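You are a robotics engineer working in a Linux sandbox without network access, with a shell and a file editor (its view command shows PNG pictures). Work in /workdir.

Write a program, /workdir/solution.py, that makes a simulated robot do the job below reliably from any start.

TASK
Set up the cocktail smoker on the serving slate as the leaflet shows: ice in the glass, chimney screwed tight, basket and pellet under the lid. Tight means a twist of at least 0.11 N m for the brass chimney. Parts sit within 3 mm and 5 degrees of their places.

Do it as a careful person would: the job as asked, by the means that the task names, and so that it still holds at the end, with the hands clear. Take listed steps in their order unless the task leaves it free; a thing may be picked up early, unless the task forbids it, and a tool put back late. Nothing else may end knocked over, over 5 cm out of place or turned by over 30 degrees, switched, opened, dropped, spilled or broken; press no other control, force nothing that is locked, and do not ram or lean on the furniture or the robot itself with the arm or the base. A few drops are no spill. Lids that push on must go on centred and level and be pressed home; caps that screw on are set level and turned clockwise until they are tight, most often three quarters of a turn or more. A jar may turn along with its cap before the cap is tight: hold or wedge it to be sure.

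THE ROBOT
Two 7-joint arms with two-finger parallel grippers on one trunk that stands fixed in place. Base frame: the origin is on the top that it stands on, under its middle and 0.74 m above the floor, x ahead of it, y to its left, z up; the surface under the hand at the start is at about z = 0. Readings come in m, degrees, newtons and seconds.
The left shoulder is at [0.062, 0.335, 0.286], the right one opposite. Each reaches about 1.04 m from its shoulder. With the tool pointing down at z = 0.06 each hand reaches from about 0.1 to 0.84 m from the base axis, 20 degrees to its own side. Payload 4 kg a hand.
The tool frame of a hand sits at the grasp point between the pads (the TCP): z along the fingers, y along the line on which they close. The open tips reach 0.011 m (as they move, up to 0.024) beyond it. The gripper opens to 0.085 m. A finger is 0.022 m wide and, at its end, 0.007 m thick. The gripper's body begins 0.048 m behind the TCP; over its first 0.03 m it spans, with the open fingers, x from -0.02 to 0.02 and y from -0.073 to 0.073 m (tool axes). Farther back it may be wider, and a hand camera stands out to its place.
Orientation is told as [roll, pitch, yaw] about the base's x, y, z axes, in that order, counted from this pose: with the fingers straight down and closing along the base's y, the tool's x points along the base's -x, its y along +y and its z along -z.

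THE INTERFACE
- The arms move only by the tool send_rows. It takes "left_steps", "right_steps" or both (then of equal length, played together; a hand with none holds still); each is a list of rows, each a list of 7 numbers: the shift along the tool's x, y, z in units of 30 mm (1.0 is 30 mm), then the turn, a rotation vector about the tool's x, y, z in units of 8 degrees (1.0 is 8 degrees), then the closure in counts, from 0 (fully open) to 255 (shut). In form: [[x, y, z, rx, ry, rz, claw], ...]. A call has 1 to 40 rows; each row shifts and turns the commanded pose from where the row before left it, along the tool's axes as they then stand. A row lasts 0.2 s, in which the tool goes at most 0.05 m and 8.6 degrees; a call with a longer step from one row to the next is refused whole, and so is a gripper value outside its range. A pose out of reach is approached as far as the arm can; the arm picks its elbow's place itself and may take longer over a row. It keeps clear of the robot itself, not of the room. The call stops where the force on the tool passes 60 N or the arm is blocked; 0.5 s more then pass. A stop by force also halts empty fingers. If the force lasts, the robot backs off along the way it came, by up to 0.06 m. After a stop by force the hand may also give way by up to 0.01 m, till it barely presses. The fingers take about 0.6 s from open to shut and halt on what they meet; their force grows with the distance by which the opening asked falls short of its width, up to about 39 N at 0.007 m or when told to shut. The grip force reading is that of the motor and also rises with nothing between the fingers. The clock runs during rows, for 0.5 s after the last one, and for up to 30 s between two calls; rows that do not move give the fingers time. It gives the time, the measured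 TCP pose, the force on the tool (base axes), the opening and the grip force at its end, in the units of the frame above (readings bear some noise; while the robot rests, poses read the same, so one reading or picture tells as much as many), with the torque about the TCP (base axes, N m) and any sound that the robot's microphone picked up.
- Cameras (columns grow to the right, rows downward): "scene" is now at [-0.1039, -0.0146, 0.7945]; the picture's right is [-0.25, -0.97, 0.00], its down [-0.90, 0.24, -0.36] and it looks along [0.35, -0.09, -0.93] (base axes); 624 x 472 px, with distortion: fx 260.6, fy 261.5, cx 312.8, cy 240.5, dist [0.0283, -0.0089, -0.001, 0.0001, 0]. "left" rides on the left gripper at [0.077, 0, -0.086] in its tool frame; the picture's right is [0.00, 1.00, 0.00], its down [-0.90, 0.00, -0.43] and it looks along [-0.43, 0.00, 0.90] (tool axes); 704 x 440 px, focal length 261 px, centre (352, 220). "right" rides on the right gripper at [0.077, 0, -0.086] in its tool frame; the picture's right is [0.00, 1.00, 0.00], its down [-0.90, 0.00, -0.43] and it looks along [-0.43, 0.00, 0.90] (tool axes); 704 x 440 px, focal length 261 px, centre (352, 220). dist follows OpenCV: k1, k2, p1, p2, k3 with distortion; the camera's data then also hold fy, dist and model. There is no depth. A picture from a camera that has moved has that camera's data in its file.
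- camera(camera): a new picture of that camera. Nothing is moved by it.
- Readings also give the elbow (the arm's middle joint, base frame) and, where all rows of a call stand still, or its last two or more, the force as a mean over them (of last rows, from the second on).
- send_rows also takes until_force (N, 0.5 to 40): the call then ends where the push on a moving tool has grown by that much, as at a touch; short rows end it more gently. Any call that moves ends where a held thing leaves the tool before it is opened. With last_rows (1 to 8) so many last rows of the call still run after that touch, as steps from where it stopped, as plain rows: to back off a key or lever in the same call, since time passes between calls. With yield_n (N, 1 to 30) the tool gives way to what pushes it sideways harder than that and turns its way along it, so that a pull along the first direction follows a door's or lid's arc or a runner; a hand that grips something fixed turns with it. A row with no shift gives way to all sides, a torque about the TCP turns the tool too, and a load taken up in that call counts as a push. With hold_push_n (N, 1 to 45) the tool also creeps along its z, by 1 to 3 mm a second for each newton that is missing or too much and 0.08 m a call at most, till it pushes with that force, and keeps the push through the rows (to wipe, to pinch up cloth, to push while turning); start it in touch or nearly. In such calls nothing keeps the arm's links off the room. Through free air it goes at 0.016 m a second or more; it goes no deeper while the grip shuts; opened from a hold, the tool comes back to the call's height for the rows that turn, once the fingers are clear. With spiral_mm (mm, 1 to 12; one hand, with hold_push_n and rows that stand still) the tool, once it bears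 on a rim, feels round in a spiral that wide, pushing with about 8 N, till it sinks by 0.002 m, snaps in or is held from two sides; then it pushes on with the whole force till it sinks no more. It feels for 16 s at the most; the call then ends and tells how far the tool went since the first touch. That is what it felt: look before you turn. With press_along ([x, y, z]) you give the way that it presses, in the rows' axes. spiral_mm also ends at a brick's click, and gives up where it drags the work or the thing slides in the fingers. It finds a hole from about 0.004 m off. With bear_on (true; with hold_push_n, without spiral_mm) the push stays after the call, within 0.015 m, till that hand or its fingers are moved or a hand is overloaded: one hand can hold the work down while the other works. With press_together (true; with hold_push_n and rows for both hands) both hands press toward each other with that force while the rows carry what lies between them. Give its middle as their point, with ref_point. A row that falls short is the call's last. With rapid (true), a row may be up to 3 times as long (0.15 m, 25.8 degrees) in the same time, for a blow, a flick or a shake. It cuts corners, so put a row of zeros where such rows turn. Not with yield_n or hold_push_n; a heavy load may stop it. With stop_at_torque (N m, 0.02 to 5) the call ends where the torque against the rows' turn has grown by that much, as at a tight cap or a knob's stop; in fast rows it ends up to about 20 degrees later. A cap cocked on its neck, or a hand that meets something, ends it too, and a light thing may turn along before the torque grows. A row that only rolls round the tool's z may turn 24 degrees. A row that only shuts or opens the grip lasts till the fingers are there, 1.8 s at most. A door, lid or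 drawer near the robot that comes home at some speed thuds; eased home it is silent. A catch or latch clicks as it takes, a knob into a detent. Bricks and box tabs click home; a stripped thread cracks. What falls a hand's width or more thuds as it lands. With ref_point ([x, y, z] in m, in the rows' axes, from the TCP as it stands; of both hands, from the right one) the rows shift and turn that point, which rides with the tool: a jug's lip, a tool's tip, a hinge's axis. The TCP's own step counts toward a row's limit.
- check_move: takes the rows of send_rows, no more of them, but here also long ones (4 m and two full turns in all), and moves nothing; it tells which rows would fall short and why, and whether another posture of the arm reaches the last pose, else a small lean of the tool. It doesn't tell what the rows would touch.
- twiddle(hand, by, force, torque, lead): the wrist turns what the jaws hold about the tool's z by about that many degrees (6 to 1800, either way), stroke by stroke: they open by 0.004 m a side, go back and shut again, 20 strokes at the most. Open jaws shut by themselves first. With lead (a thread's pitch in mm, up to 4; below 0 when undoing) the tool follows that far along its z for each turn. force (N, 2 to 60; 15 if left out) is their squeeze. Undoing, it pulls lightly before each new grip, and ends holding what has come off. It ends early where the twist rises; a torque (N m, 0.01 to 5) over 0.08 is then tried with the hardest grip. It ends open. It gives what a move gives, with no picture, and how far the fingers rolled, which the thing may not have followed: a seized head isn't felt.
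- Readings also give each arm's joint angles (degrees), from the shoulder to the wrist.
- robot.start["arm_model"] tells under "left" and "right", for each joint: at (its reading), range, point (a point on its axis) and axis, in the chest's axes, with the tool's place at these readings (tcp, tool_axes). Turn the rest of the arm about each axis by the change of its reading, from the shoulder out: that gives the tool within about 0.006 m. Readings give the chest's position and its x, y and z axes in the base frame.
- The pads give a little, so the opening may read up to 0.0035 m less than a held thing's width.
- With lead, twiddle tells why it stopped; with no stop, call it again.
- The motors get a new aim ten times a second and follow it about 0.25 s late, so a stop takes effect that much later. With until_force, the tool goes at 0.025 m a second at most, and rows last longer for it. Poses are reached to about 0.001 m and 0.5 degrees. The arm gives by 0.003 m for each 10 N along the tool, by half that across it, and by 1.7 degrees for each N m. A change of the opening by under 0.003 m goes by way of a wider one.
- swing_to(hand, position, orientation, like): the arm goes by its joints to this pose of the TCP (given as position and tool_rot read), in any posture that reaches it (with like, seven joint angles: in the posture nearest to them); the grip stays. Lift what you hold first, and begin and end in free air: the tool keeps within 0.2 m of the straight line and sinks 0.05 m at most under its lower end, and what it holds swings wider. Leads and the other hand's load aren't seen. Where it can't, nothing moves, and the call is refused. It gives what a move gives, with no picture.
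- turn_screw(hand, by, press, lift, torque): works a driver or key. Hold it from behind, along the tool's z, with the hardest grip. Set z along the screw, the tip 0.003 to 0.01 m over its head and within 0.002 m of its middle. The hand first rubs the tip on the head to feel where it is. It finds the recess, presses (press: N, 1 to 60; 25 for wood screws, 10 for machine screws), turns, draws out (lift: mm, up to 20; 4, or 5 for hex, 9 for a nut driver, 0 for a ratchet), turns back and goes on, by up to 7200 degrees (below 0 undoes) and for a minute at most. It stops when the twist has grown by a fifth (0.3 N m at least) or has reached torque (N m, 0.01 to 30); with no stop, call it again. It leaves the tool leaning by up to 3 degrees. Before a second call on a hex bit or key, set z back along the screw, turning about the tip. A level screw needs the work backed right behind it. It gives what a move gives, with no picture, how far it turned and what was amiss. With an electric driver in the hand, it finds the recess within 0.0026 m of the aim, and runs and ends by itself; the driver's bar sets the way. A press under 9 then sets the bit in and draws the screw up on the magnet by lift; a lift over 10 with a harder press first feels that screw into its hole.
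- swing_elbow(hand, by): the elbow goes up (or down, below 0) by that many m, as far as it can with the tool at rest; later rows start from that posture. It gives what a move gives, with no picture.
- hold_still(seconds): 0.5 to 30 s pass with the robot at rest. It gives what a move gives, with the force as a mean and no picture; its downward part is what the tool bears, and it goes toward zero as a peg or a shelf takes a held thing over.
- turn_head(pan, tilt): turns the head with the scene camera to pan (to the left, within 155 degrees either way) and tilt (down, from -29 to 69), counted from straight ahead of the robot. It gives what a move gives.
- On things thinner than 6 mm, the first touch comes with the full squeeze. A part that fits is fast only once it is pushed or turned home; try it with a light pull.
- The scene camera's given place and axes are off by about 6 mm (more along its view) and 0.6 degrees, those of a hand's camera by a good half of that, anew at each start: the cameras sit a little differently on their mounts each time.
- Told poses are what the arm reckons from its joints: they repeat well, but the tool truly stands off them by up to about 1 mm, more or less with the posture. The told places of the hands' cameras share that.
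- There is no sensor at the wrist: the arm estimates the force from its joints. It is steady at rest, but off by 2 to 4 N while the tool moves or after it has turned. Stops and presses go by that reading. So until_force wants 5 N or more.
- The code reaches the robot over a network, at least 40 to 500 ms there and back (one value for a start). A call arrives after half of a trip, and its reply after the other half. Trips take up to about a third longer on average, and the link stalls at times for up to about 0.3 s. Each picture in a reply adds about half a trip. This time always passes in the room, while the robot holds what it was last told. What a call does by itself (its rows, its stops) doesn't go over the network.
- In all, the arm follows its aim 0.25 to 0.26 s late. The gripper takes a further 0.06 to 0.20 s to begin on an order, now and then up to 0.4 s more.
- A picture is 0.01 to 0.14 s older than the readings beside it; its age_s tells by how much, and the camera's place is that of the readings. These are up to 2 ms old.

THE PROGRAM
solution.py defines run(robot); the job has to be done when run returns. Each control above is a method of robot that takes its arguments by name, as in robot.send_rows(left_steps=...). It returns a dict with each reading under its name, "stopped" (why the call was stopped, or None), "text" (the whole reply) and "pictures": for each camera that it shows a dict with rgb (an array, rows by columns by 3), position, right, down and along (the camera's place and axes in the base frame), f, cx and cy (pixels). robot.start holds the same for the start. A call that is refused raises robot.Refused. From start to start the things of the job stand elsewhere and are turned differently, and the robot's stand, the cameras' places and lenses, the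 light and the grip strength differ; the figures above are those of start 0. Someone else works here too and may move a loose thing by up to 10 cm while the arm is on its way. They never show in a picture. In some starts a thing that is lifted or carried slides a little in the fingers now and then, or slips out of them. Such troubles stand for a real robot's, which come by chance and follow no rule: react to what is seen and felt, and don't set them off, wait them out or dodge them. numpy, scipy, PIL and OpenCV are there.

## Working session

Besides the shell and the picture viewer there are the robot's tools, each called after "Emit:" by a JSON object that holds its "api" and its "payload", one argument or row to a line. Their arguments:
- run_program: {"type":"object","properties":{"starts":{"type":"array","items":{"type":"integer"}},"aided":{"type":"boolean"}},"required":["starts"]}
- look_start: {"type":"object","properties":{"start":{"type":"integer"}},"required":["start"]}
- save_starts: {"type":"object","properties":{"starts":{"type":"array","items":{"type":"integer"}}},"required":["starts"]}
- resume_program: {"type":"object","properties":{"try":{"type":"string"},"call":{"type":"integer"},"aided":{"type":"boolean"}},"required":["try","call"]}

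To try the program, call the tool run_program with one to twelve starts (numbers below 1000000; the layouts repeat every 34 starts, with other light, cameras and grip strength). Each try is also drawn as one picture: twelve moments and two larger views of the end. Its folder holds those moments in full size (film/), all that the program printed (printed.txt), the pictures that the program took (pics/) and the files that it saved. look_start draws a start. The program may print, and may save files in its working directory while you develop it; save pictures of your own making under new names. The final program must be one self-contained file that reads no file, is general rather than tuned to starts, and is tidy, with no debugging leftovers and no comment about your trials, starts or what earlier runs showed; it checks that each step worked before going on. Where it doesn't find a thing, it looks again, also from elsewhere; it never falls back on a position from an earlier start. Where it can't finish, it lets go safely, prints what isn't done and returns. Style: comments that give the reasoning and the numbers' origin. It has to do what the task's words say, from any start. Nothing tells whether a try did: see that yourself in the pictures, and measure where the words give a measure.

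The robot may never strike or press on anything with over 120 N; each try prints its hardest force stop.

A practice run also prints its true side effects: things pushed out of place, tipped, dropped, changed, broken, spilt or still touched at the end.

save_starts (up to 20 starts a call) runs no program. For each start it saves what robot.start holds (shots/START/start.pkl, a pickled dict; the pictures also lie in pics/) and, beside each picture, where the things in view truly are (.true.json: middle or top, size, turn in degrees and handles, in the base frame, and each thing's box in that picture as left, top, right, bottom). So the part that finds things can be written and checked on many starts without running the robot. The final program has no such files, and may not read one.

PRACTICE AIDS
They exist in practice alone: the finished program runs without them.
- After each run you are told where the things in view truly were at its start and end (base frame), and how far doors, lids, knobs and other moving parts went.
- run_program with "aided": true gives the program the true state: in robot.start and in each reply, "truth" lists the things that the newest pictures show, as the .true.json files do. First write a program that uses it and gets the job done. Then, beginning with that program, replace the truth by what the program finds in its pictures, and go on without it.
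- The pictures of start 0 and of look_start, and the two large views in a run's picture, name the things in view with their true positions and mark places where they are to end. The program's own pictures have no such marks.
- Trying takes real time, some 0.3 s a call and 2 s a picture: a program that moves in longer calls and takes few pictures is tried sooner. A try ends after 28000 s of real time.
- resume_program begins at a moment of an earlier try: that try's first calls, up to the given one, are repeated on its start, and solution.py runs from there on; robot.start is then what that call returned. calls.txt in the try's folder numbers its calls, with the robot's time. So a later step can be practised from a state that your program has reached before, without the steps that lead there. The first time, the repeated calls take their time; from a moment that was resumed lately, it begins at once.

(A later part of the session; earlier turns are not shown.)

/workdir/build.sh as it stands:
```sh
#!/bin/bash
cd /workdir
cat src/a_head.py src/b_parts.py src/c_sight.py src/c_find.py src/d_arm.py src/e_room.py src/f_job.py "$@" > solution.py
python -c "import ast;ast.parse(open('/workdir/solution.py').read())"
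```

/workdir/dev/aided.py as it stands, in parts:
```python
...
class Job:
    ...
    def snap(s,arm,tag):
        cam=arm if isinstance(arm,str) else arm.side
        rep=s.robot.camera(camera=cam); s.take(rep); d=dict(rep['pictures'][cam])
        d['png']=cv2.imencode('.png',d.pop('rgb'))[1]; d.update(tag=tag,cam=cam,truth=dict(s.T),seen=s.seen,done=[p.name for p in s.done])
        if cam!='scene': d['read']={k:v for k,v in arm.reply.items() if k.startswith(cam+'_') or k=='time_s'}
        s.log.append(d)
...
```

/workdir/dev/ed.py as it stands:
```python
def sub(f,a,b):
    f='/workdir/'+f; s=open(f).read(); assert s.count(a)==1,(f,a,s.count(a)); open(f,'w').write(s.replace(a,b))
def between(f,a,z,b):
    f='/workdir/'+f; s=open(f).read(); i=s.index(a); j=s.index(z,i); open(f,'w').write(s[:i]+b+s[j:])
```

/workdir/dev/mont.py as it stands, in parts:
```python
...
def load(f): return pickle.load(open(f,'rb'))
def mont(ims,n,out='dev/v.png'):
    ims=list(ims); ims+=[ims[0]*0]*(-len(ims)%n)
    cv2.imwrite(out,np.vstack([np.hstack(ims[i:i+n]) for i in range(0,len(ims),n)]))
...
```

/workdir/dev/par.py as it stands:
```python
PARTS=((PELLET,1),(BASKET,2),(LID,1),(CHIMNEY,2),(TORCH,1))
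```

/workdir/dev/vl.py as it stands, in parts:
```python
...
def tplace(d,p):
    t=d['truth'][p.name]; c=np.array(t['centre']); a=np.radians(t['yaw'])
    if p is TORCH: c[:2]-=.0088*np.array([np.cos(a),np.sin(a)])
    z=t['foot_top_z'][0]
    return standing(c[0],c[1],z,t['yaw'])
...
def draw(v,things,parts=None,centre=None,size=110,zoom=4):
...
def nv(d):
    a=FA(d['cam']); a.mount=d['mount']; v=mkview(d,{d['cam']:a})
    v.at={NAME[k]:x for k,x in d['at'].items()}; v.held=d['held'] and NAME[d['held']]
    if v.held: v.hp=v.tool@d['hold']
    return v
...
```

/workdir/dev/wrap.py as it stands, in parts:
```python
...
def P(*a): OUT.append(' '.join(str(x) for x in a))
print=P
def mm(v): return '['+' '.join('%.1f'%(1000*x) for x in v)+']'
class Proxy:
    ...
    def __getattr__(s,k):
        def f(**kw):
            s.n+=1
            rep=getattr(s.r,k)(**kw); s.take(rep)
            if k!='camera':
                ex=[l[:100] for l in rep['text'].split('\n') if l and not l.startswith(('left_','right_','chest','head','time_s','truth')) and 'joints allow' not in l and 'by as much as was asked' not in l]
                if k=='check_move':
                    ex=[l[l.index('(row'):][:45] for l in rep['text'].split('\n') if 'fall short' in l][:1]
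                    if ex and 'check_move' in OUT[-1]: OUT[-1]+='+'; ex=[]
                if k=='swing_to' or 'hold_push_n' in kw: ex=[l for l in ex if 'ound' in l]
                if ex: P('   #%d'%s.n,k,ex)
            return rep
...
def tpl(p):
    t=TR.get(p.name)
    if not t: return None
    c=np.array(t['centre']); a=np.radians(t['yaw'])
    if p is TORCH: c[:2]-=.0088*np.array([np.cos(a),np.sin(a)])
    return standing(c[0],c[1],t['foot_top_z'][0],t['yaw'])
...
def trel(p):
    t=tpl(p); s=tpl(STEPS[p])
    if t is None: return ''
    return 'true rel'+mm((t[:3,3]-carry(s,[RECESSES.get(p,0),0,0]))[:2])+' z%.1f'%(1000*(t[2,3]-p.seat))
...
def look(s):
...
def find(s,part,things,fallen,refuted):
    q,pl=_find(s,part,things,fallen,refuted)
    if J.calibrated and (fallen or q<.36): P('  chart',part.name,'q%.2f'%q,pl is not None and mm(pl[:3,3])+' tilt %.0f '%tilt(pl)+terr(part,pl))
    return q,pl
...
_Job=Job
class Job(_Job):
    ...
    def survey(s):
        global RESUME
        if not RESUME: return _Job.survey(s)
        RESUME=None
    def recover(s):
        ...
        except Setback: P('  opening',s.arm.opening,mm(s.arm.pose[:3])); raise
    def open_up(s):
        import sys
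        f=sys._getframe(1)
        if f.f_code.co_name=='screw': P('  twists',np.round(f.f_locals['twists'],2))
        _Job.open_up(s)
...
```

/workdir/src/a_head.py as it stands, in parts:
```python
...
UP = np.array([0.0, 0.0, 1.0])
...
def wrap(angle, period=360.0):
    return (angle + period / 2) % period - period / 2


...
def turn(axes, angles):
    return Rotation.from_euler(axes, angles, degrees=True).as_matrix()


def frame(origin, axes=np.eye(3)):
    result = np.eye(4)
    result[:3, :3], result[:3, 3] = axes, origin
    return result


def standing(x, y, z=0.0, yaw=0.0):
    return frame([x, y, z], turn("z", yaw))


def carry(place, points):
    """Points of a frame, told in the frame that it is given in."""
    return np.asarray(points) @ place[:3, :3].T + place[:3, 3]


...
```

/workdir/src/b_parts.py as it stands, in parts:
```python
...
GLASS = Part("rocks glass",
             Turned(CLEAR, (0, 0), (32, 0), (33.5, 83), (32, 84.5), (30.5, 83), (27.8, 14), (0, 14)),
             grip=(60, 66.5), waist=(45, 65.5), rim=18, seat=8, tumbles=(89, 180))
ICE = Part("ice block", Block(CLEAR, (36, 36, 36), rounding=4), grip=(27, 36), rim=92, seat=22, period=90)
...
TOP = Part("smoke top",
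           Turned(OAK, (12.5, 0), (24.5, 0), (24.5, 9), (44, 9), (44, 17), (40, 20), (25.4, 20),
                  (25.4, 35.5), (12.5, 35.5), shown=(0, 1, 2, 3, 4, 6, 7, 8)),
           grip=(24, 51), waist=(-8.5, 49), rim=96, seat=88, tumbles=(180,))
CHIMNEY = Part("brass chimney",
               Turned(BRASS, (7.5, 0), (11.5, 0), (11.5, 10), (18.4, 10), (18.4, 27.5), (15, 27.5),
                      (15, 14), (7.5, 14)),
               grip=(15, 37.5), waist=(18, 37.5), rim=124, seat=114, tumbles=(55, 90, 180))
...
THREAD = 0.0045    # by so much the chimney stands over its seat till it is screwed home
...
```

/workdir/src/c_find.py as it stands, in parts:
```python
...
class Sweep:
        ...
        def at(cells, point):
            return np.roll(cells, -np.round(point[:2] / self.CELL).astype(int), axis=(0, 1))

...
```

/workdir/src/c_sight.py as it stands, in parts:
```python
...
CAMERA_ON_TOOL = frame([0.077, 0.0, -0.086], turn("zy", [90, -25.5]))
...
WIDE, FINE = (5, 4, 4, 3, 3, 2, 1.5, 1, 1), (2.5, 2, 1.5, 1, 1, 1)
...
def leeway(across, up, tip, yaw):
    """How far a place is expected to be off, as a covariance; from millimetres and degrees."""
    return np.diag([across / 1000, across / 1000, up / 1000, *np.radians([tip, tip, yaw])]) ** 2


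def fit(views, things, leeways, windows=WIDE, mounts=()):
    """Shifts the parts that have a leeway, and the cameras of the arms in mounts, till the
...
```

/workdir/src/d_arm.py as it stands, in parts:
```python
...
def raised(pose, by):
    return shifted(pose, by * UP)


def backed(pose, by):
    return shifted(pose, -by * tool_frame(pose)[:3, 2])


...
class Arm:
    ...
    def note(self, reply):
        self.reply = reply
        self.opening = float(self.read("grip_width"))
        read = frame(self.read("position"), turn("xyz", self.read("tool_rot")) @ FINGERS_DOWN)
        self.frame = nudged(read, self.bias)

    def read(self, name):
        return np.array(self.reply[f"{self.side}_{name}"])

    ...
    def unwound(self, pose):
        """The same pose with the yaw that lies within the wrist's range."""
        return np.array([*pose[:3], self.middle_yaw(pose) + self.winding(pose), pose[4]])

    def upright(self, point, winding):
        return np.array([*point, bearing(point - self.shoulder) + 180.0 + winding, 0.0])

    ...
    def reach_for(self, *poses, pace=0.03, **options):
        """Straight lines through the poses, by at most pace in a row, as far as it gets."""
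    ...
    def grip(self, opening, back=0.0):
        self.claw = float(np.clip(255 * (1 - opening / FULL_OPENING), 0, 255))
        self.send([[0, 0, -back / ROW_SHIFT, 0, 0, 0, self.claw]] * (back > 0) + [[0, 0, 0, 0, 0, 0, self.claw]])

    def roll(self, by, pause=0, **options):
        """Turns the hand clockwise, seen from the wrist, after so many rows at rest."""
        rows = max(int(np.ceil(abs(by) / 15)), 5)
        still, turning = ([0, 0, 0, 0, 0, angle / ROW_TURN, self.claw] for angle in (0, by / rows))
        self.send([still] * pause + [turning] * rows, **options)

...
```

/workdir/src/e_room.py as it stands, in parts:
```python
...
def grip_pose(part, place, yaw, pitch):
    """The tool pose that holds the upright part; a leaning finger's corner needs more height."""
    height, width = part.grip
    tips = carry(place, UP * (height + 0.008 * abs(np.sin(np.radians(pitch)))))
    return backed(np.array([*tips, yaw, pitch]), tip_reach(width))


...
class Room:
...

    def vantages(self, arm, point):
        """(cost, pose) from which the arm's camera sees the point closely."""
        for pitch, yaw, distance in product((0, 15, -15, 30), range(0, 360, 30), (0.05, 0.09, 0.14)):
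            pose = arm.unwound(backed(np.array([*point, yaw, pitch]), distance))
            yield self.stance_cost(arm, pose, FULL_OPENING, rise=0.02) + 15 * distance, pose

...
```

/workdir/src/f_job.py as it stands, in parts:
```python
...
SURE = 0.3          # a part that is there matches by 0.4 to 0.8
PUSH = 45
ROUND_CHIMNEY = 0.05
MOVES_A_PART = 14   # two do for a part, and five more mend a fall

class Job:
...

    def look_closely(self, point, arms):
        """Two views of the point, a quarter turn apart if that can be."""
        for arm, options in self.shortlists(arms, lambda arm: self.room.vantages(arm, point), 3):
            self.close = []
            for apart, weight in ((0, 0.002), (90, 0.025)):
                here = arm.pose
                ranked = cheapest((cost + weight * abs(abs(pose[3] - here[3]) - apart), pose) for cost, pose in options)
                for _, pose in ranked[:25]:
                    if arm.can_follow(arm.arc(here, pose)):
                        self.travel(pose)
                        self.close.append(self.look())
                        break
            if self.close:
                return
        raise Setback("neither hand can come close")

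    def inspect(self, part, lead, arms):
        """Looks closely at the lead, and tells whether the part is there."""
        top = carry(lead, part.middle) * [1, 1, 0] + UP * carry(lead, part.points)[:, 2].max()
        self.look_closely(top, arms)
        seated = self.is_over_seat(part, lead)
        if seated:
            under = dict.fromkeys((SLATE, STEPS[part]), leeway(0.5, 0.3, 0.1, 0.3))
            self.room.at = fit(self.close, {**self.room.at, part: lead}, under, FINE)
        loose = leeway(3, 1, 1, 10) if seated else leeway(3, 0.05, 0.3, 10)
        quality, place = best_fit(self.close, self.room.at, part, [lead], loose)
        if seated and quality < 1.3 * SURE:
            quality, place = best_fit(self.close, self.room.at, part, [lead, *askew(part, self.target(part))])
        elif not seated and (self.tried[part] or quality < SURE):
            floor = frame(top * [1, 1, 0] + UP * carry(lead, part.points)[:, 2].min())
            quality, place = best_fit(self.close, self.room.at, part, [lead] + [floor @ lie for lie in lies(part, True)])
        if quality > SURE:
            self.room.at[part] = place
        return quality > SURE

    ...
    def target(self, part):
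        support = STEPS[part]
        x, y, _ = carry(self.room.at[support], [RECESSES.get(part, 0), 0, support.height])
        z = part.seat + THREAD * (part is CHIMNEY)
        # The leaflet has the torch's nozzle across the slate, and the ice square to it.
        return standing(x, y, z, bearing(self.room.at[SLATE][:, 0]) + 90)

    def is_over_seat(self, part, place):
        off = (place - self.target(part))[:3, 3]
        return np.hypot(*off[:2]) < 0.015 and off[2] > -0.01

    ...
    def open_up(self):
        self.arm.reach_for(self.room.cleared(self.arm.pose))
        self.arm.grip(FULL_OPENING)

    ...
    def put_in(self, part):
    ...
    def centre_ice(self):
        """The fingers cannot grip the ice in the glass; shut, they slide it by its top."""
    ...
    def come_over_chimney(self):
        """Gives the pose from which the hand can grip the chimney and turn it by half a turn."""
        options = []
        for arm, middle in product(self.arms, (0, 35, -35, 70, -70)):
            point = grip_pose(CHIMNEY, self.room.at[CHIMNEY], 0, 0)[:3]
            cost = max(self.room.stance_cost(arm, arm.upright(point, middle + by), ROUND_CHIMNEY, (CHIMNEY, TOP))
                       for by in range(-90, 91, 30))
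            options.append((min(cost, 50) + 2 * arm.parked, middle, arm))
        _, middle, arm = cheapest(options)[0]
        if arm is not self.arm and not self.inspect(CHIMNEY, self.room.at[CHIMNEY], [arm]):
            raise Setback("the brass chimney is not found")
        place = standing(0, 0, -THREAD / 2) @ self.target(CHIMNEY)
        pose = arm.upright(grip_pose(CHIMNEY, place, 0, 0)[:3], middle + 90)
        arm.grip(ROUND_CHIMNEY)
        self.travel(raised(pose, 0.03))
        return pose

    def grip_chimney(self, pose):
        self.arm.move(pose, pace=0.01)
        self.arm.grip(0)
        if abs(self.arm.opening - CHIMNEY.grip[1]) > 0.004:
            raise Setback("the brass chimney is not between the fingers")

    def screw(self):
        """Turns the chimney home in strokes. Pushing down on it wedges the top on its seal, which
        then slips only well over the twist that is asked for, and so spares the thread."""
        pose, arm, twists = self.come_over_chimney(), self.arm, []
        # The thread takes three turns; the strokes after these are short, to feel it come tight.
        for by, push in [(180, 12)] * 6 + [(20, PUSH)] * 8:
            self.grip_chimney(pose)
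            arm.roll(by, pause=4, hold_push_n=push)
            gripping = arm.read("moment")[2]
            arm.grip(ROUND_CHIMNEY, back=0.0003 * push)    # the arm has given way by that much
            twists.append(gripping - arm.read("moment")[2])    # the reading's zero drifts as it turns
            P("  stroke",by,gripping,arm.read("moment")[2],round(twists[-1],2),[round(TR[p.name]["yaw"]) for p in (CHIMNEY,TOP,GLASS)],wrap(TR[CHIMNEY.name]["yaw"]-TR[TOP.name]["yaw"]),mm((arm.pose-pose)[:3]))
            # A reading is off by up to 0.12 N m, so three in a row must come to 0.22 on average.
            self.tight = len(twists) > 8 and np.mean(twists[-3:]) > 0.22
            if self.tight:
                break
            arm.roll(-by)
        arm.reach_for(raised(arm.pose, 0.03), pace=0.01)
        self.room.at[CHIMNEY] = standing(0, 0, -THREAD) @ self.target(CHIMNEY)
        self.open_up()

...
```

```bash
cd /workdir; python3 -c "
import pickle
for s in (3401,3404,3406,3407):
    S=pickle.load(open('runs/026_start%d/snap.pkl'%s,'rb')); print(s,[(k,v['part'].split()[1]) for k,v in S.items()])"
cd dev; python3 - <<'E'
from ed import *
sub('dev/wrap.py',"'time_s','truth'))","'time_s','truth','stops so far'))")
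E
cat > x2.py <<'E'
RESUME=('026_start3401',RC)
def _run(robot):
    job=Job(robot); job.recover(); job.survey(); job.part='x'
    job.find(CHIMNEY)
    pose,arm=job.come_over_chimney(),job.arm
    for by,push,pause in [(180,12,4),(180,12,2),(180,8,2),(180,8,2),(180,8,2),(180,8,2),(30,15,2),(30,15,2),(30,20,2),(30,20,2),(30,20,2),(30,25,2),(30,25,2),(30,25,2)]:
        job.grip_chimney(pose); z0=arm.pose[2]; o0=arm.opening; f0=arm.read('force')[2]; g=arm.read('grasp_force'); m0=arm.read('moment')[2]
        arm.roll(by,pause=pause,hold_push_n=push); z1=arm.pose[2]; o1=arm.opening; f1=arm.read('force')[2]; m1=arm.read('moment')[2]
        arm.grip(ROUND_CHIMNEY,back=.0003*push); z2=arm.pose[2]; m2=arm.read('moment')[2]
        P(by,push,'z',mm(np.array([z0,z1,z2])-pose[2]),'open',mm([o0,o1]),'g',g,'F',f0,f1,arm.read('force')[2],'M',m0,m1,m2,'tw %.2f'%(m1-m2),[round(TR[p.name]["yaw"]) for p in (CHIMNEY,TOP,GLASS)],wrap(TR[CHIMNEY.name]["yaw"]-TR[TOP.name]["yaw"]))
        arm.roll(-by)
E
```

```text
3401 [(54, 'glass'), (88, 'glass'), (100, 'block'), (134, 'block'), (153, 'block'), (172, 'block'), (191, 'block'), (202, 'seal'), (238, 'seal'), (249, 'top'), (284, 'top'), (292, 'chimney'), (323, 'chimney'), (381, 'chimney'), (392, 'basket'), (424, 'basket'), (435, 'pellet'), (471, 'pellet'), (479, 'lid'), (507, 'lid'), (518, 'torch'), (552, 'torch')]
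3404 [(53, 'glass'), (87, 'glass'), (99, 'block'), (136, 'block'), (148, 'seal'), (184, 'seal'), (192, 'top'), (223, 'top'), (231, 'chimney'), (263, 'chimney'), (321, 'chimney'), (342, 'chimney'), (350, 'basket'), (386, 'basket'), (397, 'pellet'), (434, 'pellet'), (442, 'lid'), (474, 'lid'), (485, 'torch'), (519, 'torch')]
3406 [(53, 'glass'), (88, 'glass'), (96, 'block'), (132, 'block'), (148, 'block'), (164, 'block'), (172, 'seal'), (205, 'seal'), (213, 'top'), (247, 'top'), (255, 'chimney'), (288, 'chimney'), (366, 'chimney'), (426, 'chimney'), (447, 'chimney'), (458, 'basket'), (496, 'basket'), (507, 'pellet'), (543, 'pellet'), (554, 'lid'), (589, 'lid'), (601, 'torch'), (636, 'torch')]
3407 [(53, 'glass'), (87, 'glass'), (98, 'block'), (132, 'block'), (151, 'block'), (162, 'seal'), (199, 'seal'), (207, 'top'), (241, 'top'), (249, 'chimney'), (285, 'chimney'), (346, 'chimney'), (367, 'chimney'), (378, 'basket'), (416, 'basket'), (424, 'pellet'), (459, 'pellet'), (467, 'lid'), (503, 'lid'), (511, 'torch'), (539, 'torch')]
```

```bash
cd /workdir; sed -i 's/RC)/323)/' dev/x2.py; ./build.sh dev/wrap.py dev/x2.py
```

```text
(no output)
```

Emit:
{"api": "resume_program", "payload": {
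  "try": "026_start3401",
  "call": 323,
  "aided": true
}}

```text
start 3401: the program ran to its end; ended at 880 s after 81 calls; force stops 0; side effects: sm top is still touched; picture: runs/027_start3401/film.png
truly, at the start (base frame, m): serving slate middle [0.281, -0.063, 0.009], turned -69.0 degrees; rocks glass middle [0.217, 0.096, 0.042], turned 174.0 degrees; ice block middle [0.093, 0.057, 0.018], turned 172.0 degrees; rim seal middle [0.126, -0.024, 0.006], turned 99.0 degrees; smoke top middle [0.425, 0.045, 0.018], turned -90.0 degrees; mesh basket middle [0.188, -0.296, 0.012], turned 158.0 degrees; wood pellet middle [0.33, -0.236, 0.016], turned 71.0 degrees; snuffer lid middle [0.421, -0.15, 0.035], turned 125.0 degrees; bar torch middle [0.311, -0.317, 0.054], turned 145.0 degrees; brass chimney middle [0.147, -0.126, 0.014], turned 110.0 degrees; smoker leaflet middle [0.579, -0.075, 0.133], turned -90.0 degrees; ice dish middle [0.33, 0.105, 0.005], turned -90.0 degrees; thumb nut middle [0.34, 0.215, 0.01], turned -90.0 degrees; button plate middle [0.425, 0.28, 0.014], turned -90.0 degrees
truly, at the end (base frame, m): serving slate middle [0.282, -0.063, 0.009], turned -69.0 degrees; rocks glass middle [0.273, -0.038, 0.05], turned 149.0 degrees; smoke top middle [0.275, -0.038, 0.106], turned -161.0 degrees; mesh basket middle [0.188, -0.296, 0.012], turned 158.0 degrees; wood pellet middle [0.33, -0.236, 0.016], turned 71.0 degrees; snuffer lid middle [0.421, -0.15, 0.035], turned 125.0 degrees; bar torch middle [0.311, -0.317, 0.054], turned 145.0 degrees; brass chimney middle [0.275, -0.038, 0.128], turned 14.0 degrees; ice dish middle [0.33, 0.105, 0.005], turned -90.0 degrees; thumb nut middle [0.285, 0.215, 0.01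], turned -90.0 degrees; thumb nut middle [0.34, 0.215, 0.01], turned -90.0 degrees; smoker leaflet middle [0.579, -0.075, 0.133], turned -90.0 degrees; yellow button middle [0.223, 0.253, 0.007], turned -90.0 degrees; blue button middle [0.215, 0.299, 0.007], turned -90.0 degrees; button plate middle [0.425, 0.28, 0.014], turned -90.0 degrees; plate rest middle [0.425, 0.28, 0.006], turned -90.0 degrees
30 20 z [-0.0 -7.1 -8.1] open [37.2 38.1] g 23.7 F -1.6 15.3 -1.2 M -0
30 20 z [-0.0 -5.2 -8.7] open [38.1 37.2] g 23.7 F -1.1 18.4 -0.4 M -0
30 20 z [0.7 -5.3 -8.1] open [36.9 37.2] g 24.2 F -0.4 20.1 -0.8 M -0.
30 25 z [-0.3 -7.3 -9.8] open [37.2 38.1] g 23.9 F -0.2 24.7 5.9 M 0.1
30 25 z [-0.8 -7.4 -9.9] open [38.1 37.5] g 23.8 F -1.3 22.2 1.7 M -0.
30 25 z [-1.3 -7.2 -9.7] open [37.5 37.2] g 23.6 F -1.8 22.6 3.6 M -0.
cpu 1 pics 2
```

```bash
cd /workdir; cat runs/027*/out.txt
```

```text
 
  seen brass chimney l v0 1 q0.56 [273.0 -35.2 119.6] tilt 0.5 err[1.0 1.8 0.6] ttilt 0
180 12 z [1.1 -1.5 -4.1] open [38.1 38.1] g 23.8 F -0.2 10.4 -2.3 M 0.15 -0.01 0.11 tw -0.12 [2, 6, 157] -4.0
180 12 z [0.1 -2.4 -5.3] open [38.1 38.1] g 23.1 F -0.7 12.5 -2.2 M -0.06 0.19 0.06 tw 0.13 [-177, 6, 157] 177.0
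180 8 z [-0.5 -2.0 -3.9] open [38.1 38.1] g 23.8 F -0.7 8.1 -2.0 M -0.01 0.11 0.05 tw 0.06 [3, 6, 157] -3.0
180 8 z [-0.8 -2.6 -4.8] open [38.1 38.1] g 24.3 F -1.6 6.4 -2.0 M -0.05 0.06 0.05 tw 0.01 [-176, 6, 157] 178.0
180 8 z [-0.2 -2.4 -4.5] open [38.1 37.5] g 23.5 F -1.4 5.8 -1.2 M 0.0 0.12 0.25 tw -0.13 [6, 5, 156] 1.0
180 8 z [0.1 -3.7 -6.1] open [37.5 36.9] g 23.7 F -1.4 7.6 -3.1 M 0.09 0.12 0.21 tw -0.09 [-164, 5, 156] -169.0
30 15 z [-0.0 -3.0 -3.3] open [36.9 37.2] g 23.6 F -0.1 9.5 -0.6 M 0.0 0.07 0.07 tw 0.00 [168, -7, 155] 175.0
30 15 z [0.6 -4.3 -6.1] open [37.2 37.2] g 23.9 F 1.5 15.9 0.9 M 0.03 0.29 0.06 tw 0.23 [139, -35, 154] 174.0
30 20 z [-0.0 -7.1 -8.1] open [37.2 38.1] g 23.7 F -1.6 15.3 -1.2 M -0.03 0.33 0.09 tw 0.24 [124, -51, 153] 175.0
30 20 z [-0.0 -5.2 -8.7] open [38.1 37.2] g 23.7 F -1.1 18.4 -0.4 M -0.1 0.38 0.25 tw 0.13 [106, -68, 152] 174.0
30 20 z [0.7 -5.3 -8.1] open [36.9 37.2] g 24.2 F -0.4 20.1 -0.8 M -0.02 0.7 0.05 tw 0.65 [80, -95, 151] 175.0
30 25 z [-0.3 -7.3 -9.8] open [37.2 38.1] g 23.9 F -0.2 24.7 5.9 M 0.14 0.48 0.12 tw 0.36 [58, -117, 149] 175.0
30 25 z [-0.8 -7.4 -9.9] open [38.1 37.5] g 23.8 F -1.3 22.2 1.7 M -0.01 0.53 0.04 tw 0.49 [36, -139, 148] 175.0
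30 25 z [-1.3 -7.2 -9.7] open [37.5 37.2] g 23.6 F -1.8 22.6 3.6 M -0.01 0.69 0.12 tw 0.57 [13, -162, 148] 175.0
cpu 1 pics 2
```

```bash
cd /workdir; cat > dev/x2.py <<'E'
RESUME=('026_start3401',323)
def _run(robot):
    job=Job(robot); job.recover(); job.survey(); job.part='x'
    job.find(CHIMNEY)
    pose,arm=job.come_over_chimney(),job.arm
    def M():
        o=[float(arm.read('moment')[2])]
        for s in (.5,2):
            arm.note(robot.hold_still(seconds=s)); o.append(float(arm.read('moment')[2]))
        return o
    for by,push,pause in [(180,8,2)]*6+[(20,16,3)]*6:
        job.grip_chimney(raised(pose,.002)); z0=arm.pose[2]; m0=M()
        arm.roll(by,pause=pause,hold_push_n=push); z1=arm.pose[2]; f1=arm.read('force')[2]; m1=M(); f2=arm.read('force')[2]; z15=arm.pose[2]
        arm.grip(ROUND_CHIMNEY,back=.0003*push+.002); z2=arm.pose[2]; m2=M()
        P(by,push,'z',mm(np.array([z0,z1,z15,z2])-pose[2]),'F',f1,f2,'M',m0,m1,m2,[round(TR[p.name]["yaw"]) for p in (TOP,GLASS)],wrap(TR[CHIMNEY.name]["yaw"]-TR[TOP.name]["yaw"]))
        arm.roll(-by)
E
./build.sh dev/wrap.py dev/x2.py
```

```text
(no output)
```

Emit:
{"api": "resume_program", "payload": {
  "try": "026_start3401",
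  "call": 323,
  "aided": true
}}

```text
start 3401: the program ran to its end; ended at 1025 s after 143 calls; force stops 0; side effects: none; picture: runs/028_start3401/film.png
truly, at the start (base frame, m): serving slate middle [0.281, -0.063, 0.009], turned -69.0 degrees; rocks glass middle [0.217, 0.096, 0.042], turned 174.0 degrees; ice block middle [0.093, 0.057, 0.018], turned 172.0 degrees; rim seal middle [0.126, -0.024, 0.006], turned 99.0 degrees; smoke top middle [0.425, 0.045, 0.018], turned -90.0 degrees; mesh basket middle [0.188, -0.296, 0.012], turned 158.0 degrees; wood pellet middle [0.33, -0.236, 0.016], turned 71.0 degrees; snuffer lid middle [0.421, -0.15, 0.035], turned 125.0 degrees; bar torch middle [0.311, -0.317, 0.054], turned 145.0 degrees; brass chimney middle [0.147, -0.126, 0.014], turned 110.0 degrees; smoker leaflet middle [0.579, -0.075, 0.133], turned -90.0 degrees; ice dish middle [0.33, 0.105, 0.005], turned -90.0 degrees; thumb nut middle [0.34, 0.215, 0.01], turned -90.0 degrees; button plate middle [0.425, 0.28, 0.014], turned -90.0 degrees
truly, at the end (base frame, m): serving slate middle [0.282, -0.064, 0.009], turned -69.0 degrees; rocks glass middle [0.274, -0.038, 0.05], turned 149.0 degrees; smoke top middle [0.275, -0.037, 0.106], turned -53.0 degrees; mesh basket middle [0.188, -0.296, 0.012], turned 158.0 degrees; wood pellet middle [0.33, -0.236, 0.016], turned 71.0 degrees; snuffer lid middle [0.421, -0.15, 0.035], turned 125.0 degrees; bar torch middle [0.311, -0.317, 0.054], turned 145.0 degrees; brass chimney middle [0.275, -0.037, 0.128], turned 122.0 degrees; ice dish middle [0.33, 0.105, 0.005], turned -90.0 degrees; thumb nut middle [0.285, 0.215, 0.01], turned -90.0 degrees; thumb nut middle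 [0.34, 0.215, 0.01], turned -90.0 degrees; smoker leaflet middle [0.579, -0.075, 0.133], turned -90.0 degrees; yellow button middle [0.223, 0.253, 0.007], turned -90.0 degrees; blue button middle [0.215, 0.299, 0.007], turned -90.0 degrees; button plate middle [0.425, 0.28, 0.014], turned -90.0 degrees; brown button middle [0.223, 0.345, 0.007], turned -90.0 degrees
20 16 z [1.9 -3.2 -3.6 -2.5] F 11.7 10.9 M [0.08, 0.02, 0.03] [0.26, 0
20 16 z [1.2 -7.2 -7.2 -6.2] F 12.0 12.6 M [0.15, 0.14, 0.1] [0.23, 0.
20 16 z [1.9 -7.3 -7.3 -6.3] F 12.3 13.5 M [-0.04, -0.03, -0.05] [0.49
20 16 z [2.2 -3.7 -3.7 -4.6] F 14.0 15.3 M [0.17, 0.12, 0.11] [0.45, 0
20 16 z [1.4 -7.0 -7.0 -7.1] F 13.5 14.3 M [0.15, 0.17, 0.16] [0.36, 0
20 16 z [2.3 -4.3 -4.3 -4.9] F 15.0 14.3 M [0.09, 0.06, 0.06] [0.36, 0
cpu 1 pics 2
```

```bash
cd /workdir; cat runs/028*/out.txt
```

```text
 
  seen brass chimney l v0 1 q0.55 [273.0 -35.3 119.6] tilt 0.6 err[1.0 1.7 0.6] ttilt 0
180 8 z [1.8 0.5 0.5 -0.6] F 9.2 8.6 M [0.16, 0.17, 0.21] [0.12, 0.13, 0.11] [0.12, 0.08, 0.14] [6, 157] -4.0
180 8 z [1.5 -1.0 -1.0 -1.2] F 7.0 7.0 M [-0.04, -0.06, -0.04] [0.06, 0.08, 0.1] [0.17, 0.19, 0.11] [6, 157] 178.0
180 8 z [2.7 1.3 1.2 1.2] F 8.4 9.1 M [0.08, 0.07, 0.09] [0.14, 0.16, 0.06] [0.19, 0.15, 0.2] [6, 157] -1.0
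180 8 z [2.5 0.7 0.7 0.5] F 5.5 7.2 M [0.05, 0.07, 0.04] [0.02, 0.0, -0.01] [-0.01, 0.09, -0.04] [6, 157] -180.0
180 8 z [1.9 -1.7 -1.7 -1.7] F 8.0 7.4 M [0.0, 0.05, 0.03] [0.1, 0.09, 0.12] [0.05, 0.1, 0.14] [5, 157] 10.0
180 8 z [2.1 0.9 0.8 0.2] F 8.4 8.0 M [0.14, 0.13, 0.11] [0.17, 0.13, 0.12] [-0.02, 0.01, -0.05] [5, 156] -169.0
20 16 z [1.9 -3.2 -3.6 -2.5] F 11.7 10.9 M [0.08, 0.02, 0.03] [0.26, 0.09, 0.15] [-0.03, 0.03, -0.01] [2, 155] 175.0
20 16 z [1.2 -7.2 -7.2 -6.2] F 12.0 12.6 M [0.15, 0.14, 0.1] [0.23, 0.08, 0.05] [-0.05, -0.06, -0.09] [-4, 154] 175.0
20 16 z [1.9 -7.3 -7.3 -6.3] F 12.3 13.5 M [-0.04, -0.03, -0.05] [0.49, 0.27, 0.24] [0.16, 0.14, 0.12] [-14, 153] 175.0
20 16 z [2.2 -3.7 -3.7 -4.6] F 14.0 15.3 M [0.17, 0.12, 0.11] [0.45, 0.25, 0.22] [-0.01, 0.04, 0.05] [-28, 151] 174.0
20 16 z [1.4 -7.0 -7.0 -7.1] F 13.5 14.3 M [0.15, 0.17, 0.16] [0.36, 0.14, 0.06] [-0.06, -0.02, -0.09] [-37, 150] 175.0
20 16 z [2.3 -4.3 -4.3 -4.9] F 15.0 14.3 M [0.09, 0.06, 0.06] [0.36, 0.21, 0.11] [0.13, 0.09, 0.09] [-53, 149] 175.0
cpu 1 pics 2
```

```bash
cd /workdir; export OMP_NUM_THREADS=1; cat > dev/t27.py <<'E'
from vl import *
import pickle
ims=[]
for f in ('026_start3401','026_start3406'):
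    L=pickle.load(open(f'/workdir/runs/{f}/log.pkl','rb'))
    idx=[i for i,d in enumerate(L) if d['part']=='ice block' and 'inspect' in d['tag']][2:]
    for i in idx[:8 if f.endswith('1') else 4]:
        v=nv(L[i]); at=dict(v.at)
        g=fit([v],at,{GLASS:leeway(.5,.3,.1,.3)},FINE)
        off=(g[GLASS]-tplace(L[i],GLASS))[:3,3]*[1,1,0]
        g[ICE]=frame(off)@tplace(L[i],ICE)
        print(f,i,L[i]['truth']['ice block'])
        ims.append(draw(v,g,[ICE],carry(g[ICE],ICE.middle),size=100,zoom=3))
mont(ims,4)
E
python3 dev/t27.py | cut -c1-170
```

```text
026_start3401 29 {'name': 'ice block', 'centre': [0.275, -0.034, 0.04], 'size': [0.036, 0.036, 0.036], 'yaw': -168.0, 'tilt': 0, 'foot_top_z': [0.022, 0.058]}
026_start3401 30 {'name': 'ice block', 'centre': [0.275, -0.034, 0.04], 'size': [0.036, 0.036, 0.036], 'yaw': -168.0, 'tilt': 0, 'foot_top_z': [0.022, 0.058]}
026_start3401 31 {'name': 'ice block', 'centre': [0.271, -0.036, 0.04], 'size': [0.036, 0.036, 0.036], 'yaw': -168.0, 'tilt': 0, 'foot_top_z': [0.022, 0.058]}
026_start3401 32 {'name': 'ice block', 'centre': [0.271, -0.036, 0.04], 'size': [0.036, 0.036, 0.036], 'yaw': -168.0, 'tilt': 0, 'foot_top_z': [0.022, 0.058]}
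026_start3401 33 {'name': 'ice block', 'centre': [0.273, -0.037, 0.04], 'size': [0.036, 0.036, 0.036], 'yaw': -168.0, 'tilt': 0, 'foot_top_z': [0.022, 0.058]}
026_start3401 34 {'name': 'ice block', 'centre': [0.273, -0.037, 0.04], 'size': [0.036, 0.036, 0.036], 'yaw': -168.0, 'tilt': 0, 'foot_top_z': [0.022, 0.058]}
026_start3401 35 {'name': 'ice block', 'centre': [0.275, -0.037, 0.04], 'size': [0.036, 0.036, 0.036], 'yaw': -168.0, 'tilt': 0, 'foot_top_z': [0.022, 0.058]}
026_start3401 36 {'name': 'ice block', 'centre': [0.275, -0.037, 0.04], 'size': [0.036, 0.036, 0.036], 'yaw': -168.0, 'tilt': 0, 'foot_top_z': [0.022, 0.058]}
026_start3406 29 {'name': 'ice block', 'centre': [0.322, -0.106, 0.04], 'size': [0.036, 0.036, 0.036], 'yaw': 92.0, 'tilt': 0, 'foot_top_z': [0.022, 0.058]}
026_start3406 30 {'name': 'ice block', 'centre': [0.322, -0.106, 0.04], 'size': [0.036, 0.036, 0.036], 'yaw': 92.0, 'tilt': 0, 'foot_top_z': [0.022, 0.058]}
026_start3406 31 {'name': 'ice block', 'centre': [0.322, -0.112, 0.04], 'size': [0.036, 0.036, 0.036], 'yaw': 92.0, 'tilt': 0, 'foot_top_z': [0.022, 0.058]}
026_start3406 32 {'name': 'ice block', 'centre': [0.322, -0.112, 0.04], 'size': [0.036, 0.036, 0.036], 'yaw': 92.0, 'tilt': 0, 'foot_top_z': [0.022, 0.058]}
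```

View /workdir/dev/v.png

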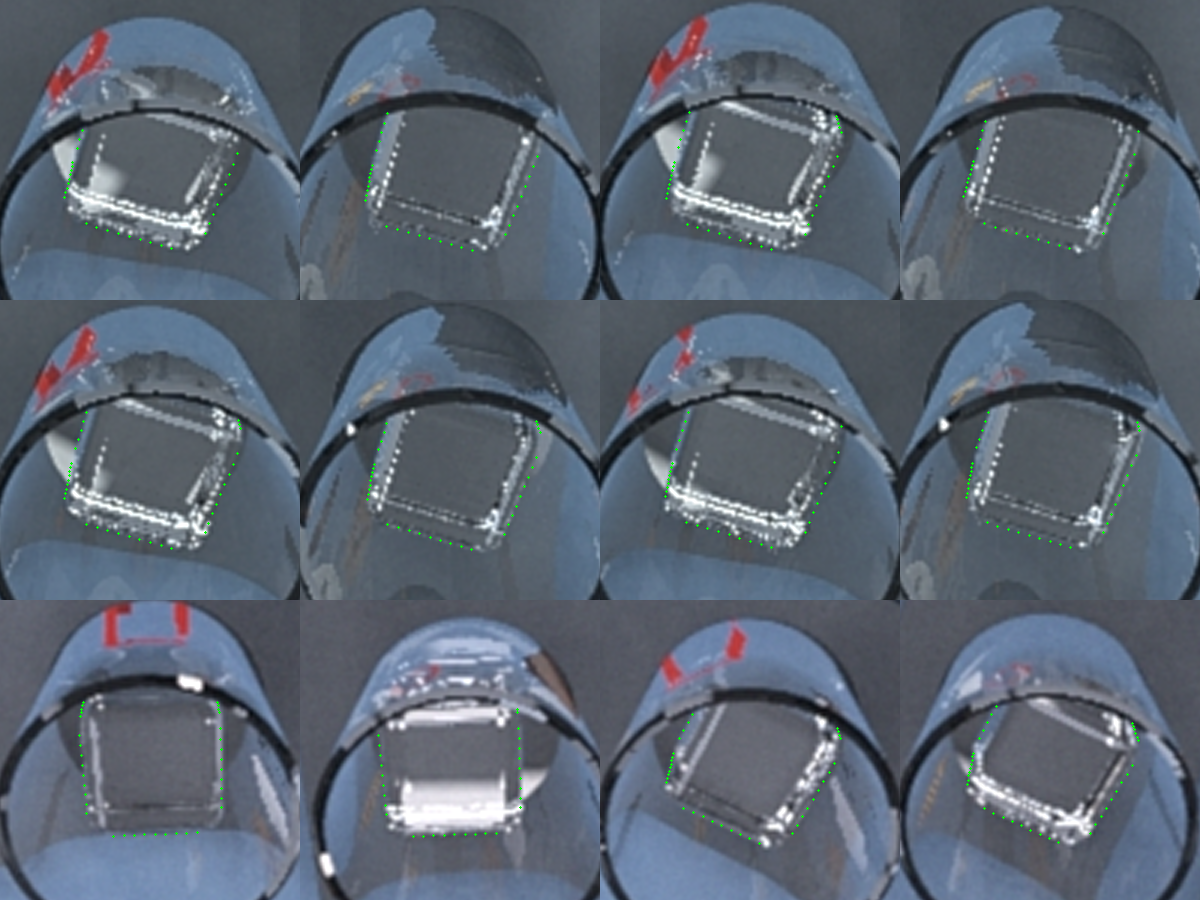

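```bash
cd /workdir/dev; python3 - <<'E'
from ed import *
sub('src/e_room.py','''    def vantages(self, arm, point):
        """(cost, pose) from which the arm's camera sees the point closely."""
        for pitch, yaw, distance in product((0, 15, -15, 30), range(0, 360, 30), (0.05, 0.09, 0.14)):
            pose = arm.unwound(backed(np.array([*point, yaw, pitch]), distance))
''','''    def vantages(self, arm, point, overhead):
        """(cost, pose) from which the arm's camera sees the point closely: aslant, with the
        fingers pointing at it, or from overhead."""
        for pitch, yaw, distance in product((0, 15, -15, 30), range(0, 360, 30), (0.05, 0.09, 0.14)):
            aim = point + overhead * turn("z", yaw)[:, 0] * CAMERA_ON_TOOL[0, 3]
            pose = arm.unwound(backed(np.array([*aim, yaw, pitch]), distance))
''')
sub('src/f_job.py','def look_closely(self, point, arms):','def look_closely(self, point, arms, overhead):')
sub('src/f_job.py','self.room.vantages(arm, point), 3)','self.room.vantages(arm, point, overhead), 3)')
sub('src/f_job.py','''        self.look_closely(top, arms)
        seated = self.is_over_seat(part, lead)
''','''        seated = self.is_over_seat(part, lead)
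        self.look_closely(top, arms, overhead=seated and part is ICE)
''')
between('src/f_job.py','''        place = standing(0, 0, -THREAD / 2) @ self.target(CHIMNEY)''','''        arm.grip(ROUND_CHIMNEY)
        self.travel''','''        pose = arm.upright(grip_pose(CHIMNEY, self.target(CHIMNEY), 0, 0)[:3], middle + 90)
''')
between('src/f_job.py','''        pose, arm, twists = self.come_over_chimney(), self.arm, []''','''            if self.tight:''','''        pose, arm, gripping, free = self.come_over_chimney(), self.arm, [], []
        # The thread takes three turns; the strokes after these are short, to feel it come tight.
        # The seal holds 0.015 N m for each newton of push. Over 15 N a weak grip slides down.
        for by, push in [(180, 10)] * 6 + [(20, 15)] * 8:
            self.grip_chimney(pose)
            arm.roll(by, pause=3, hold_push_n=push)
            gripping.append(arm.read("moment")[2])
            arm.grip(ROUND_CHIMNEY, back=0.006)    # the arm has given way by about that much
            free.append(arm.read("moment")[2])
            # A reading is off by about 0.08 N m, a mean of three by 0.05: so much is added to 0.11.
            self.tight = len(gripping) >= 9 and np.mean(gripping[-3:]) - np.mean(free) > 0.16
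''')
sub('src/f_job.py','''PUSH = 45
ROUND_CHIMNEY = 0.05
''','''ROUND_CHIMNEY = 0.05    # an opening that leaves 6 mm on each side of the chimney
''')
sub('dev/wrap.py',"P('  twists',np.round(f.f_locals['twists'],2))","P('  twists',np.round(np.array(f.f_locals['gripping'])-np.mean(f.f_locals['free']),2),'g',s.g)")
sub('dev/wrap.py',"    def open_up(s):","    def grip_chimney(s,p): _Job.grip_chimney(s,p); s.g=s.arm.read('grasp_force')\n    def open_up(s):")
E
cat > x3.py <<'E'
def _run(robot):
    global RESUME
    import glob
    RESUME=RS
    job=Job(robot); job.recover(); job.survey(); job.part='ice block'
    rng=np.random.default_rng(1)
    for k in range(7):
        job.look_closely(carry(job.target(ICE),UP*.036),job.arms,True)
        off=(job.room.at[GLASS]-tpl(GLASS))[:3,3]*[1,1,0]
        job.room.at[ICE]=frame(off)@tpl(ICE)
        P(trel(ICE),TR[ICE.name]['yaw'],TR[GLASS.name]['centre'])
        if k==6: break
        a=np.radians(TR[ICE.name]['yaw']+135*k); goal=job.target(ICE)[:3,3]+(.006 if k%3!=2 else 0)*np.array([np.cos(a),np.sin(a),0])
        job.to_axis=lambda p:(goal-job.room.at[ICE][:3,3])*[1,1,0]
        P(' goal',mm((goal-job.target(ICE)[:3,3])[:2]))
        job.centre_ice()
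E
cd ..; echo "RS=('026_start3401',134)" > dev/par.py; ./build.sh dev/wrap.py dev/x3.py dev/par.py
```

```text
(no output)
```

Emit:
{"api": "resume_program", "payload": {
  "try": "026_start3401",
  "call": 134,
  "aided": true
}}

```text
start 3401: the program ran to its end; ended at 597 s after 124 calls; force stops 0; side effects: none; picture: runs/029_start3401/film.png
truly, at the start (base frame, m): serving slate middle [0.281, -0.063, 0.009], turned -69.0 degrees; rocks glass middle [0.217, 0.096, 0.042], turned 174.0 degrees; ice block middle [0.093, 0.057, 0.018], turned 172.0 degrees; rim seal middle [0.126, -0.024, 0.006], turned 99.0 degrees; smoke top middle [0.425, 0.045, 0.018], turned -90.0 degrees; mesh basket middle [0.188, -0.296, 0.012], turned 158.0 degrees; wood pellet middle [0.33, -0.236, 0.016], turned 71.0 degrees; snuffer lid middle [0.421, -0.15, 0.035], turned 125.0 degrees; bar torch middle [0.311, -0.317, 0.054], turned 145.0 degrees; brass chimney middle [0.147, -0.126, 0.014], turned 110.0 degrees; smoker leaflet middle [0.579, -0.075, 0.133], turned -90.0 degrees; ice dish middle [0.33, 0.105, 0.005], turned -90.0 degrees; thumb nut middle [0.34, 0.215, 0.01], turned -90.0 degrees; button plate middle [0.425, 0.28, 0.014], turned -90.0 degrees
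truly, at the end (base frame, m): serving slate middle [0.281, -0.063, 0.009], turned -69.0 degrees; rocks glass middle [0.273, -0.036, 0.05], turned 157.0 degrees; ice block middle [0.275, -0.036, 0.04], turned -167.0 degrees; rim seal middle [0.126, -0.024, 0.006], turned 99.0 degrees; smoke top middle [0.425, 0.045, 0.018], turned -90.0 degrees; mesh basket middle [0.188, -0.296, 0.012], turned 158.0 degrees; wood pellet middle [0.33, -0.236, 0.016], turned 71.0 degrees; snuffer lid middle [0.421, -0.15, 0.035], turned 125.0 degrees; bar torch middle [0.311, -0.317, 0.054], turned 145.0 degrees; brass chimney middle [0.147, -0.126, 0.014], turned 110.0 degrees; ice dish middle [0.33, 0.105, 0.005], turned -90.0 degrees; smoker leaflet middle [0.579, -0.075, 0.133], turned -90.0 degrees; thumb nut middle [0.285, 0.215, 0.01], turned -90.0 degrees; thumb nut middle [0.34, 0.215, 0.01], turned -90.0 degrees; yellow button middle [0.223, 0.253, 0.007], turned -90.0 degrees; button plate middle [0.425, 0.28, 0.014], turned -90.0 degrees
true rel[2.0 2.0] z0.0 -168.0 [0.273, -0.036, 0.05]
true rel[4.0 0.0] z0.0 -167.0 [0.273, -0.036, 0.05]
true rel[1.0 0.0] z0.0 -167.0 [0.273, -0.036, 0.05]
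true rel[-1.0 -3.0] z0.0 -167.0 [0.273, -0.036, 0.05]
true rel[4.0 1.0] z0.0 -167.0 [0.273, -0.036, 0.05]
true rel[2.0 0.0] z0.0 -167.0 [0.273, -0.036, 0.05]
cpu 4 pics 14
```

```bash
cd /workdir; cat runs/029*/out.txt;  echo "RS=('026_start3406',132)" > dev/par.py; ./build.sh dev/wrap.py dev/x3.py dev/par.py
```

```text
 
true rel[2.0 2.0] z0.0 -168.0 [0.273, -0.036, 0.05]
 goal [-5.9 -1.2]
true rel[2.0 2.0] z0.0 -168.0 [0.273, -0.036, 0.05]
 goal [5.0 -3.3]
true rel[4.0 0.0] z0.0 -167.0 [0.273, -0.036, 0.05]
 goal [0.0 0.0]
true rel[1.0 0.0] z0.0 -167.0 [0.273, -0.036, 0.05]
 goal [-3.2 -5.1]
true rel[-1.0 -3.0] z0.0 -167.0 [0.273, -0.036, 0.05]
 goal [5.8 1.3]
true rel[4.0 1.0] z0.0 -167.0 [0.273, -0.036, 0.05]
 goal [0.0 0.0]
true rel[2.0 0.0] z0.0 -167.0 [0.273, -0.036, 0.05]
cpu 4 pics 14
```

Emit:
{"api": "resume_program", "payload": {
  "try": "026_start3406",
  "call": 132,
  "aided": true
}}

```text
start 3406: the program ran to its end; ended at 475 s after 104 calls; force stops 0; side effects: none; picture: runs/030_start3406/film.png
truly, at the start (base frame, m): serving slate middle [0.349, -0.11, 0.009], turned 2.0 degrees; rocks glass middle [0.23, 0.12, 0.042], turned -12.0 degrees; ice block middle [0.21, -0.168, 0.018], turned 44.0 degrees; rim seal middle [0.189, 0.018, 0.006], turned -80.0 degrees; smoke top middle [0.425, 0.045, 0.018], turned -90.0 degrees; mesh basket middle [0.145, -0.299, 0.012], turned -86.0 degrees; wood pellet middle [0.319, -0.343, 0.016], turned -124.0 degrees; snuffer lid middle [0.089, -0.109, 0.035], turned -165.0 degrees; bar torch middle [0.304, -0.21, 0.054], turned 42.0 degrees; brass chimney middle [0.12, -0.228, 0.014], turned -44.0 degrees; smoker leaflet middle [0.579, -0.075, 0.133], turned -90.0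 degrees; ice dish middle [0.33, 0.105, 0.005], turned -90.0 degrees; thumb nut middle [0.34, 0.215, 0.01], turned -90.0 degrees; thumb nut middle [0.285, 0.215, 0.01], turned -90.0 degrees; button plate middle [0.425, 0.28, 0.014], turned -90.0 degrees; plate rest middle [0.425, 0.28, 0.006], turned -90.0 degrees
truly, at the end (base frame, m): serving slate middle [0.349, -0.11, 0.009], turned 2.0 degrees; rocks glass middle [0.322, -0.11, 0.05], turned -34.0 degrees; ice block middle [0.322, -0.112, 0.04], turned 92.0 degrees; rim seal middle [0.189, 0.018, 0.006], turned -80.0 degrees; smoke top middle [0.425, 0.045, 0.018], turned -90.0 degrees; mesh basket middle [0.145, -0.299, 0.012], turned -86.0 degrees; wood pellet middle [0.319, -0.343, 0.016], turned -124.0 degrees; snuffer lid middle [0.089, -0.109, 0.035], turned -165.0 degrees; bar torch middle [0.304, -0.21, 0.054], turned 42.0 degrees; brass chimney middle [0.12, -0.228, 0.014], turned -44.0 degrees; smoker leaflet middle [0.579, -0.075, 0.133], turned -90.0 degrees; ice dish middle [0.33, 0.105, 0.005], turned -90.0 degrees; thumb nut middle [0.34, 0.215, 0.01], turned -90.0 degrees; thumb nut middle [0.285, 0.215, 0.01], turned -90.0 degrees; button plate middle [0.425, 0.28, 0.014], turned -90.0 degrees; plate rest middle [0.425, 0.28, 0.006], turned -90.0 degrees
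true rel[0.0 4.0] z0.0 92.0 [0.322, -0.11, 0.05]
true rel[-2.0 -3.0] z0.0 92.0 [0.322, -0.11, 0.05]
true rel[0.0 -2.0] z0.0 92.0 [0.322, -0.11, 0.05]
true rel[-2.0 2.0] z0.0 92.0 [0.322, -0.11, 0.05]
true rel[0.0 -4.0] z0.0 92.0 [0.322, -0.11, 0.05]
true rel[0.0 -2.0] z0.0 92.0 [0.322, -0.11, 0.05]
cpu 4 pics 14
```

```bash
cd /workdir; cat runs/030*/out.txt
```

```text
 
true rel[0.0 4.0] z0.0 92.0 [0.322, -0.11, 0.05]
 goal [-0.2 6.0]
true rel[0.0 4.0] z0.0 92.0 [0.322, -0.11, 0.05]
 goal [-4.1 -4.4]
true rel[-2.0 -3.0] z0.0 92.0 [0.322, -0.11, 0.05]
 goal [0.0 0.0]
true rel[0.0 -2.0] z0.0 92.0 [0.322, -0.11, 0.05]
 goal [-4.4 4.1]
true rel[-2.0 2.0] z0.0 92.0 [0.322, -0.11, 0.05]
 goal [0.2 -6.0]
true rel[0.0 -4.0] z0.0 92.0 [0.322, -0.11, 0.05]
 goal [0.0 0.0]
true rel[0.0 -2.0] z0.0 92.0 [0.322, -0.11, 0.05]
cpu 4 pics 14
```

```bash
cd /workdir; cat > dev/x4.py <<'E'
def _run(robot):
    global RESUME
    RESUME=RS
    job=Job(robot); job.recover(); job.survey(); job.part='ice block'
    def let_go(spare):
        arm=job.arm; p=arm.pose
        for k in range(1,14):
            arm.reach_for(raised(p,-.003*k),pace=.002,until_force=6); arm.look()
            P(k*3,mm((arm.pose-p)[:3]),arm.read('force'),arm.opening,trel(ICE),TR[GLASS.name]['centre'],TR[GLASS.name]['tilt'])
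            if arm.read('force')[2]>5: break
    job.let_go=let_go
    job.find(ICE); job.put_in(ICE)
E
echo "RS=('026_start3406',96)" > dev/par.py; ./build.sh dev/wrap.py dev/x4.py dev/par.py
```

```text
(no output)
```

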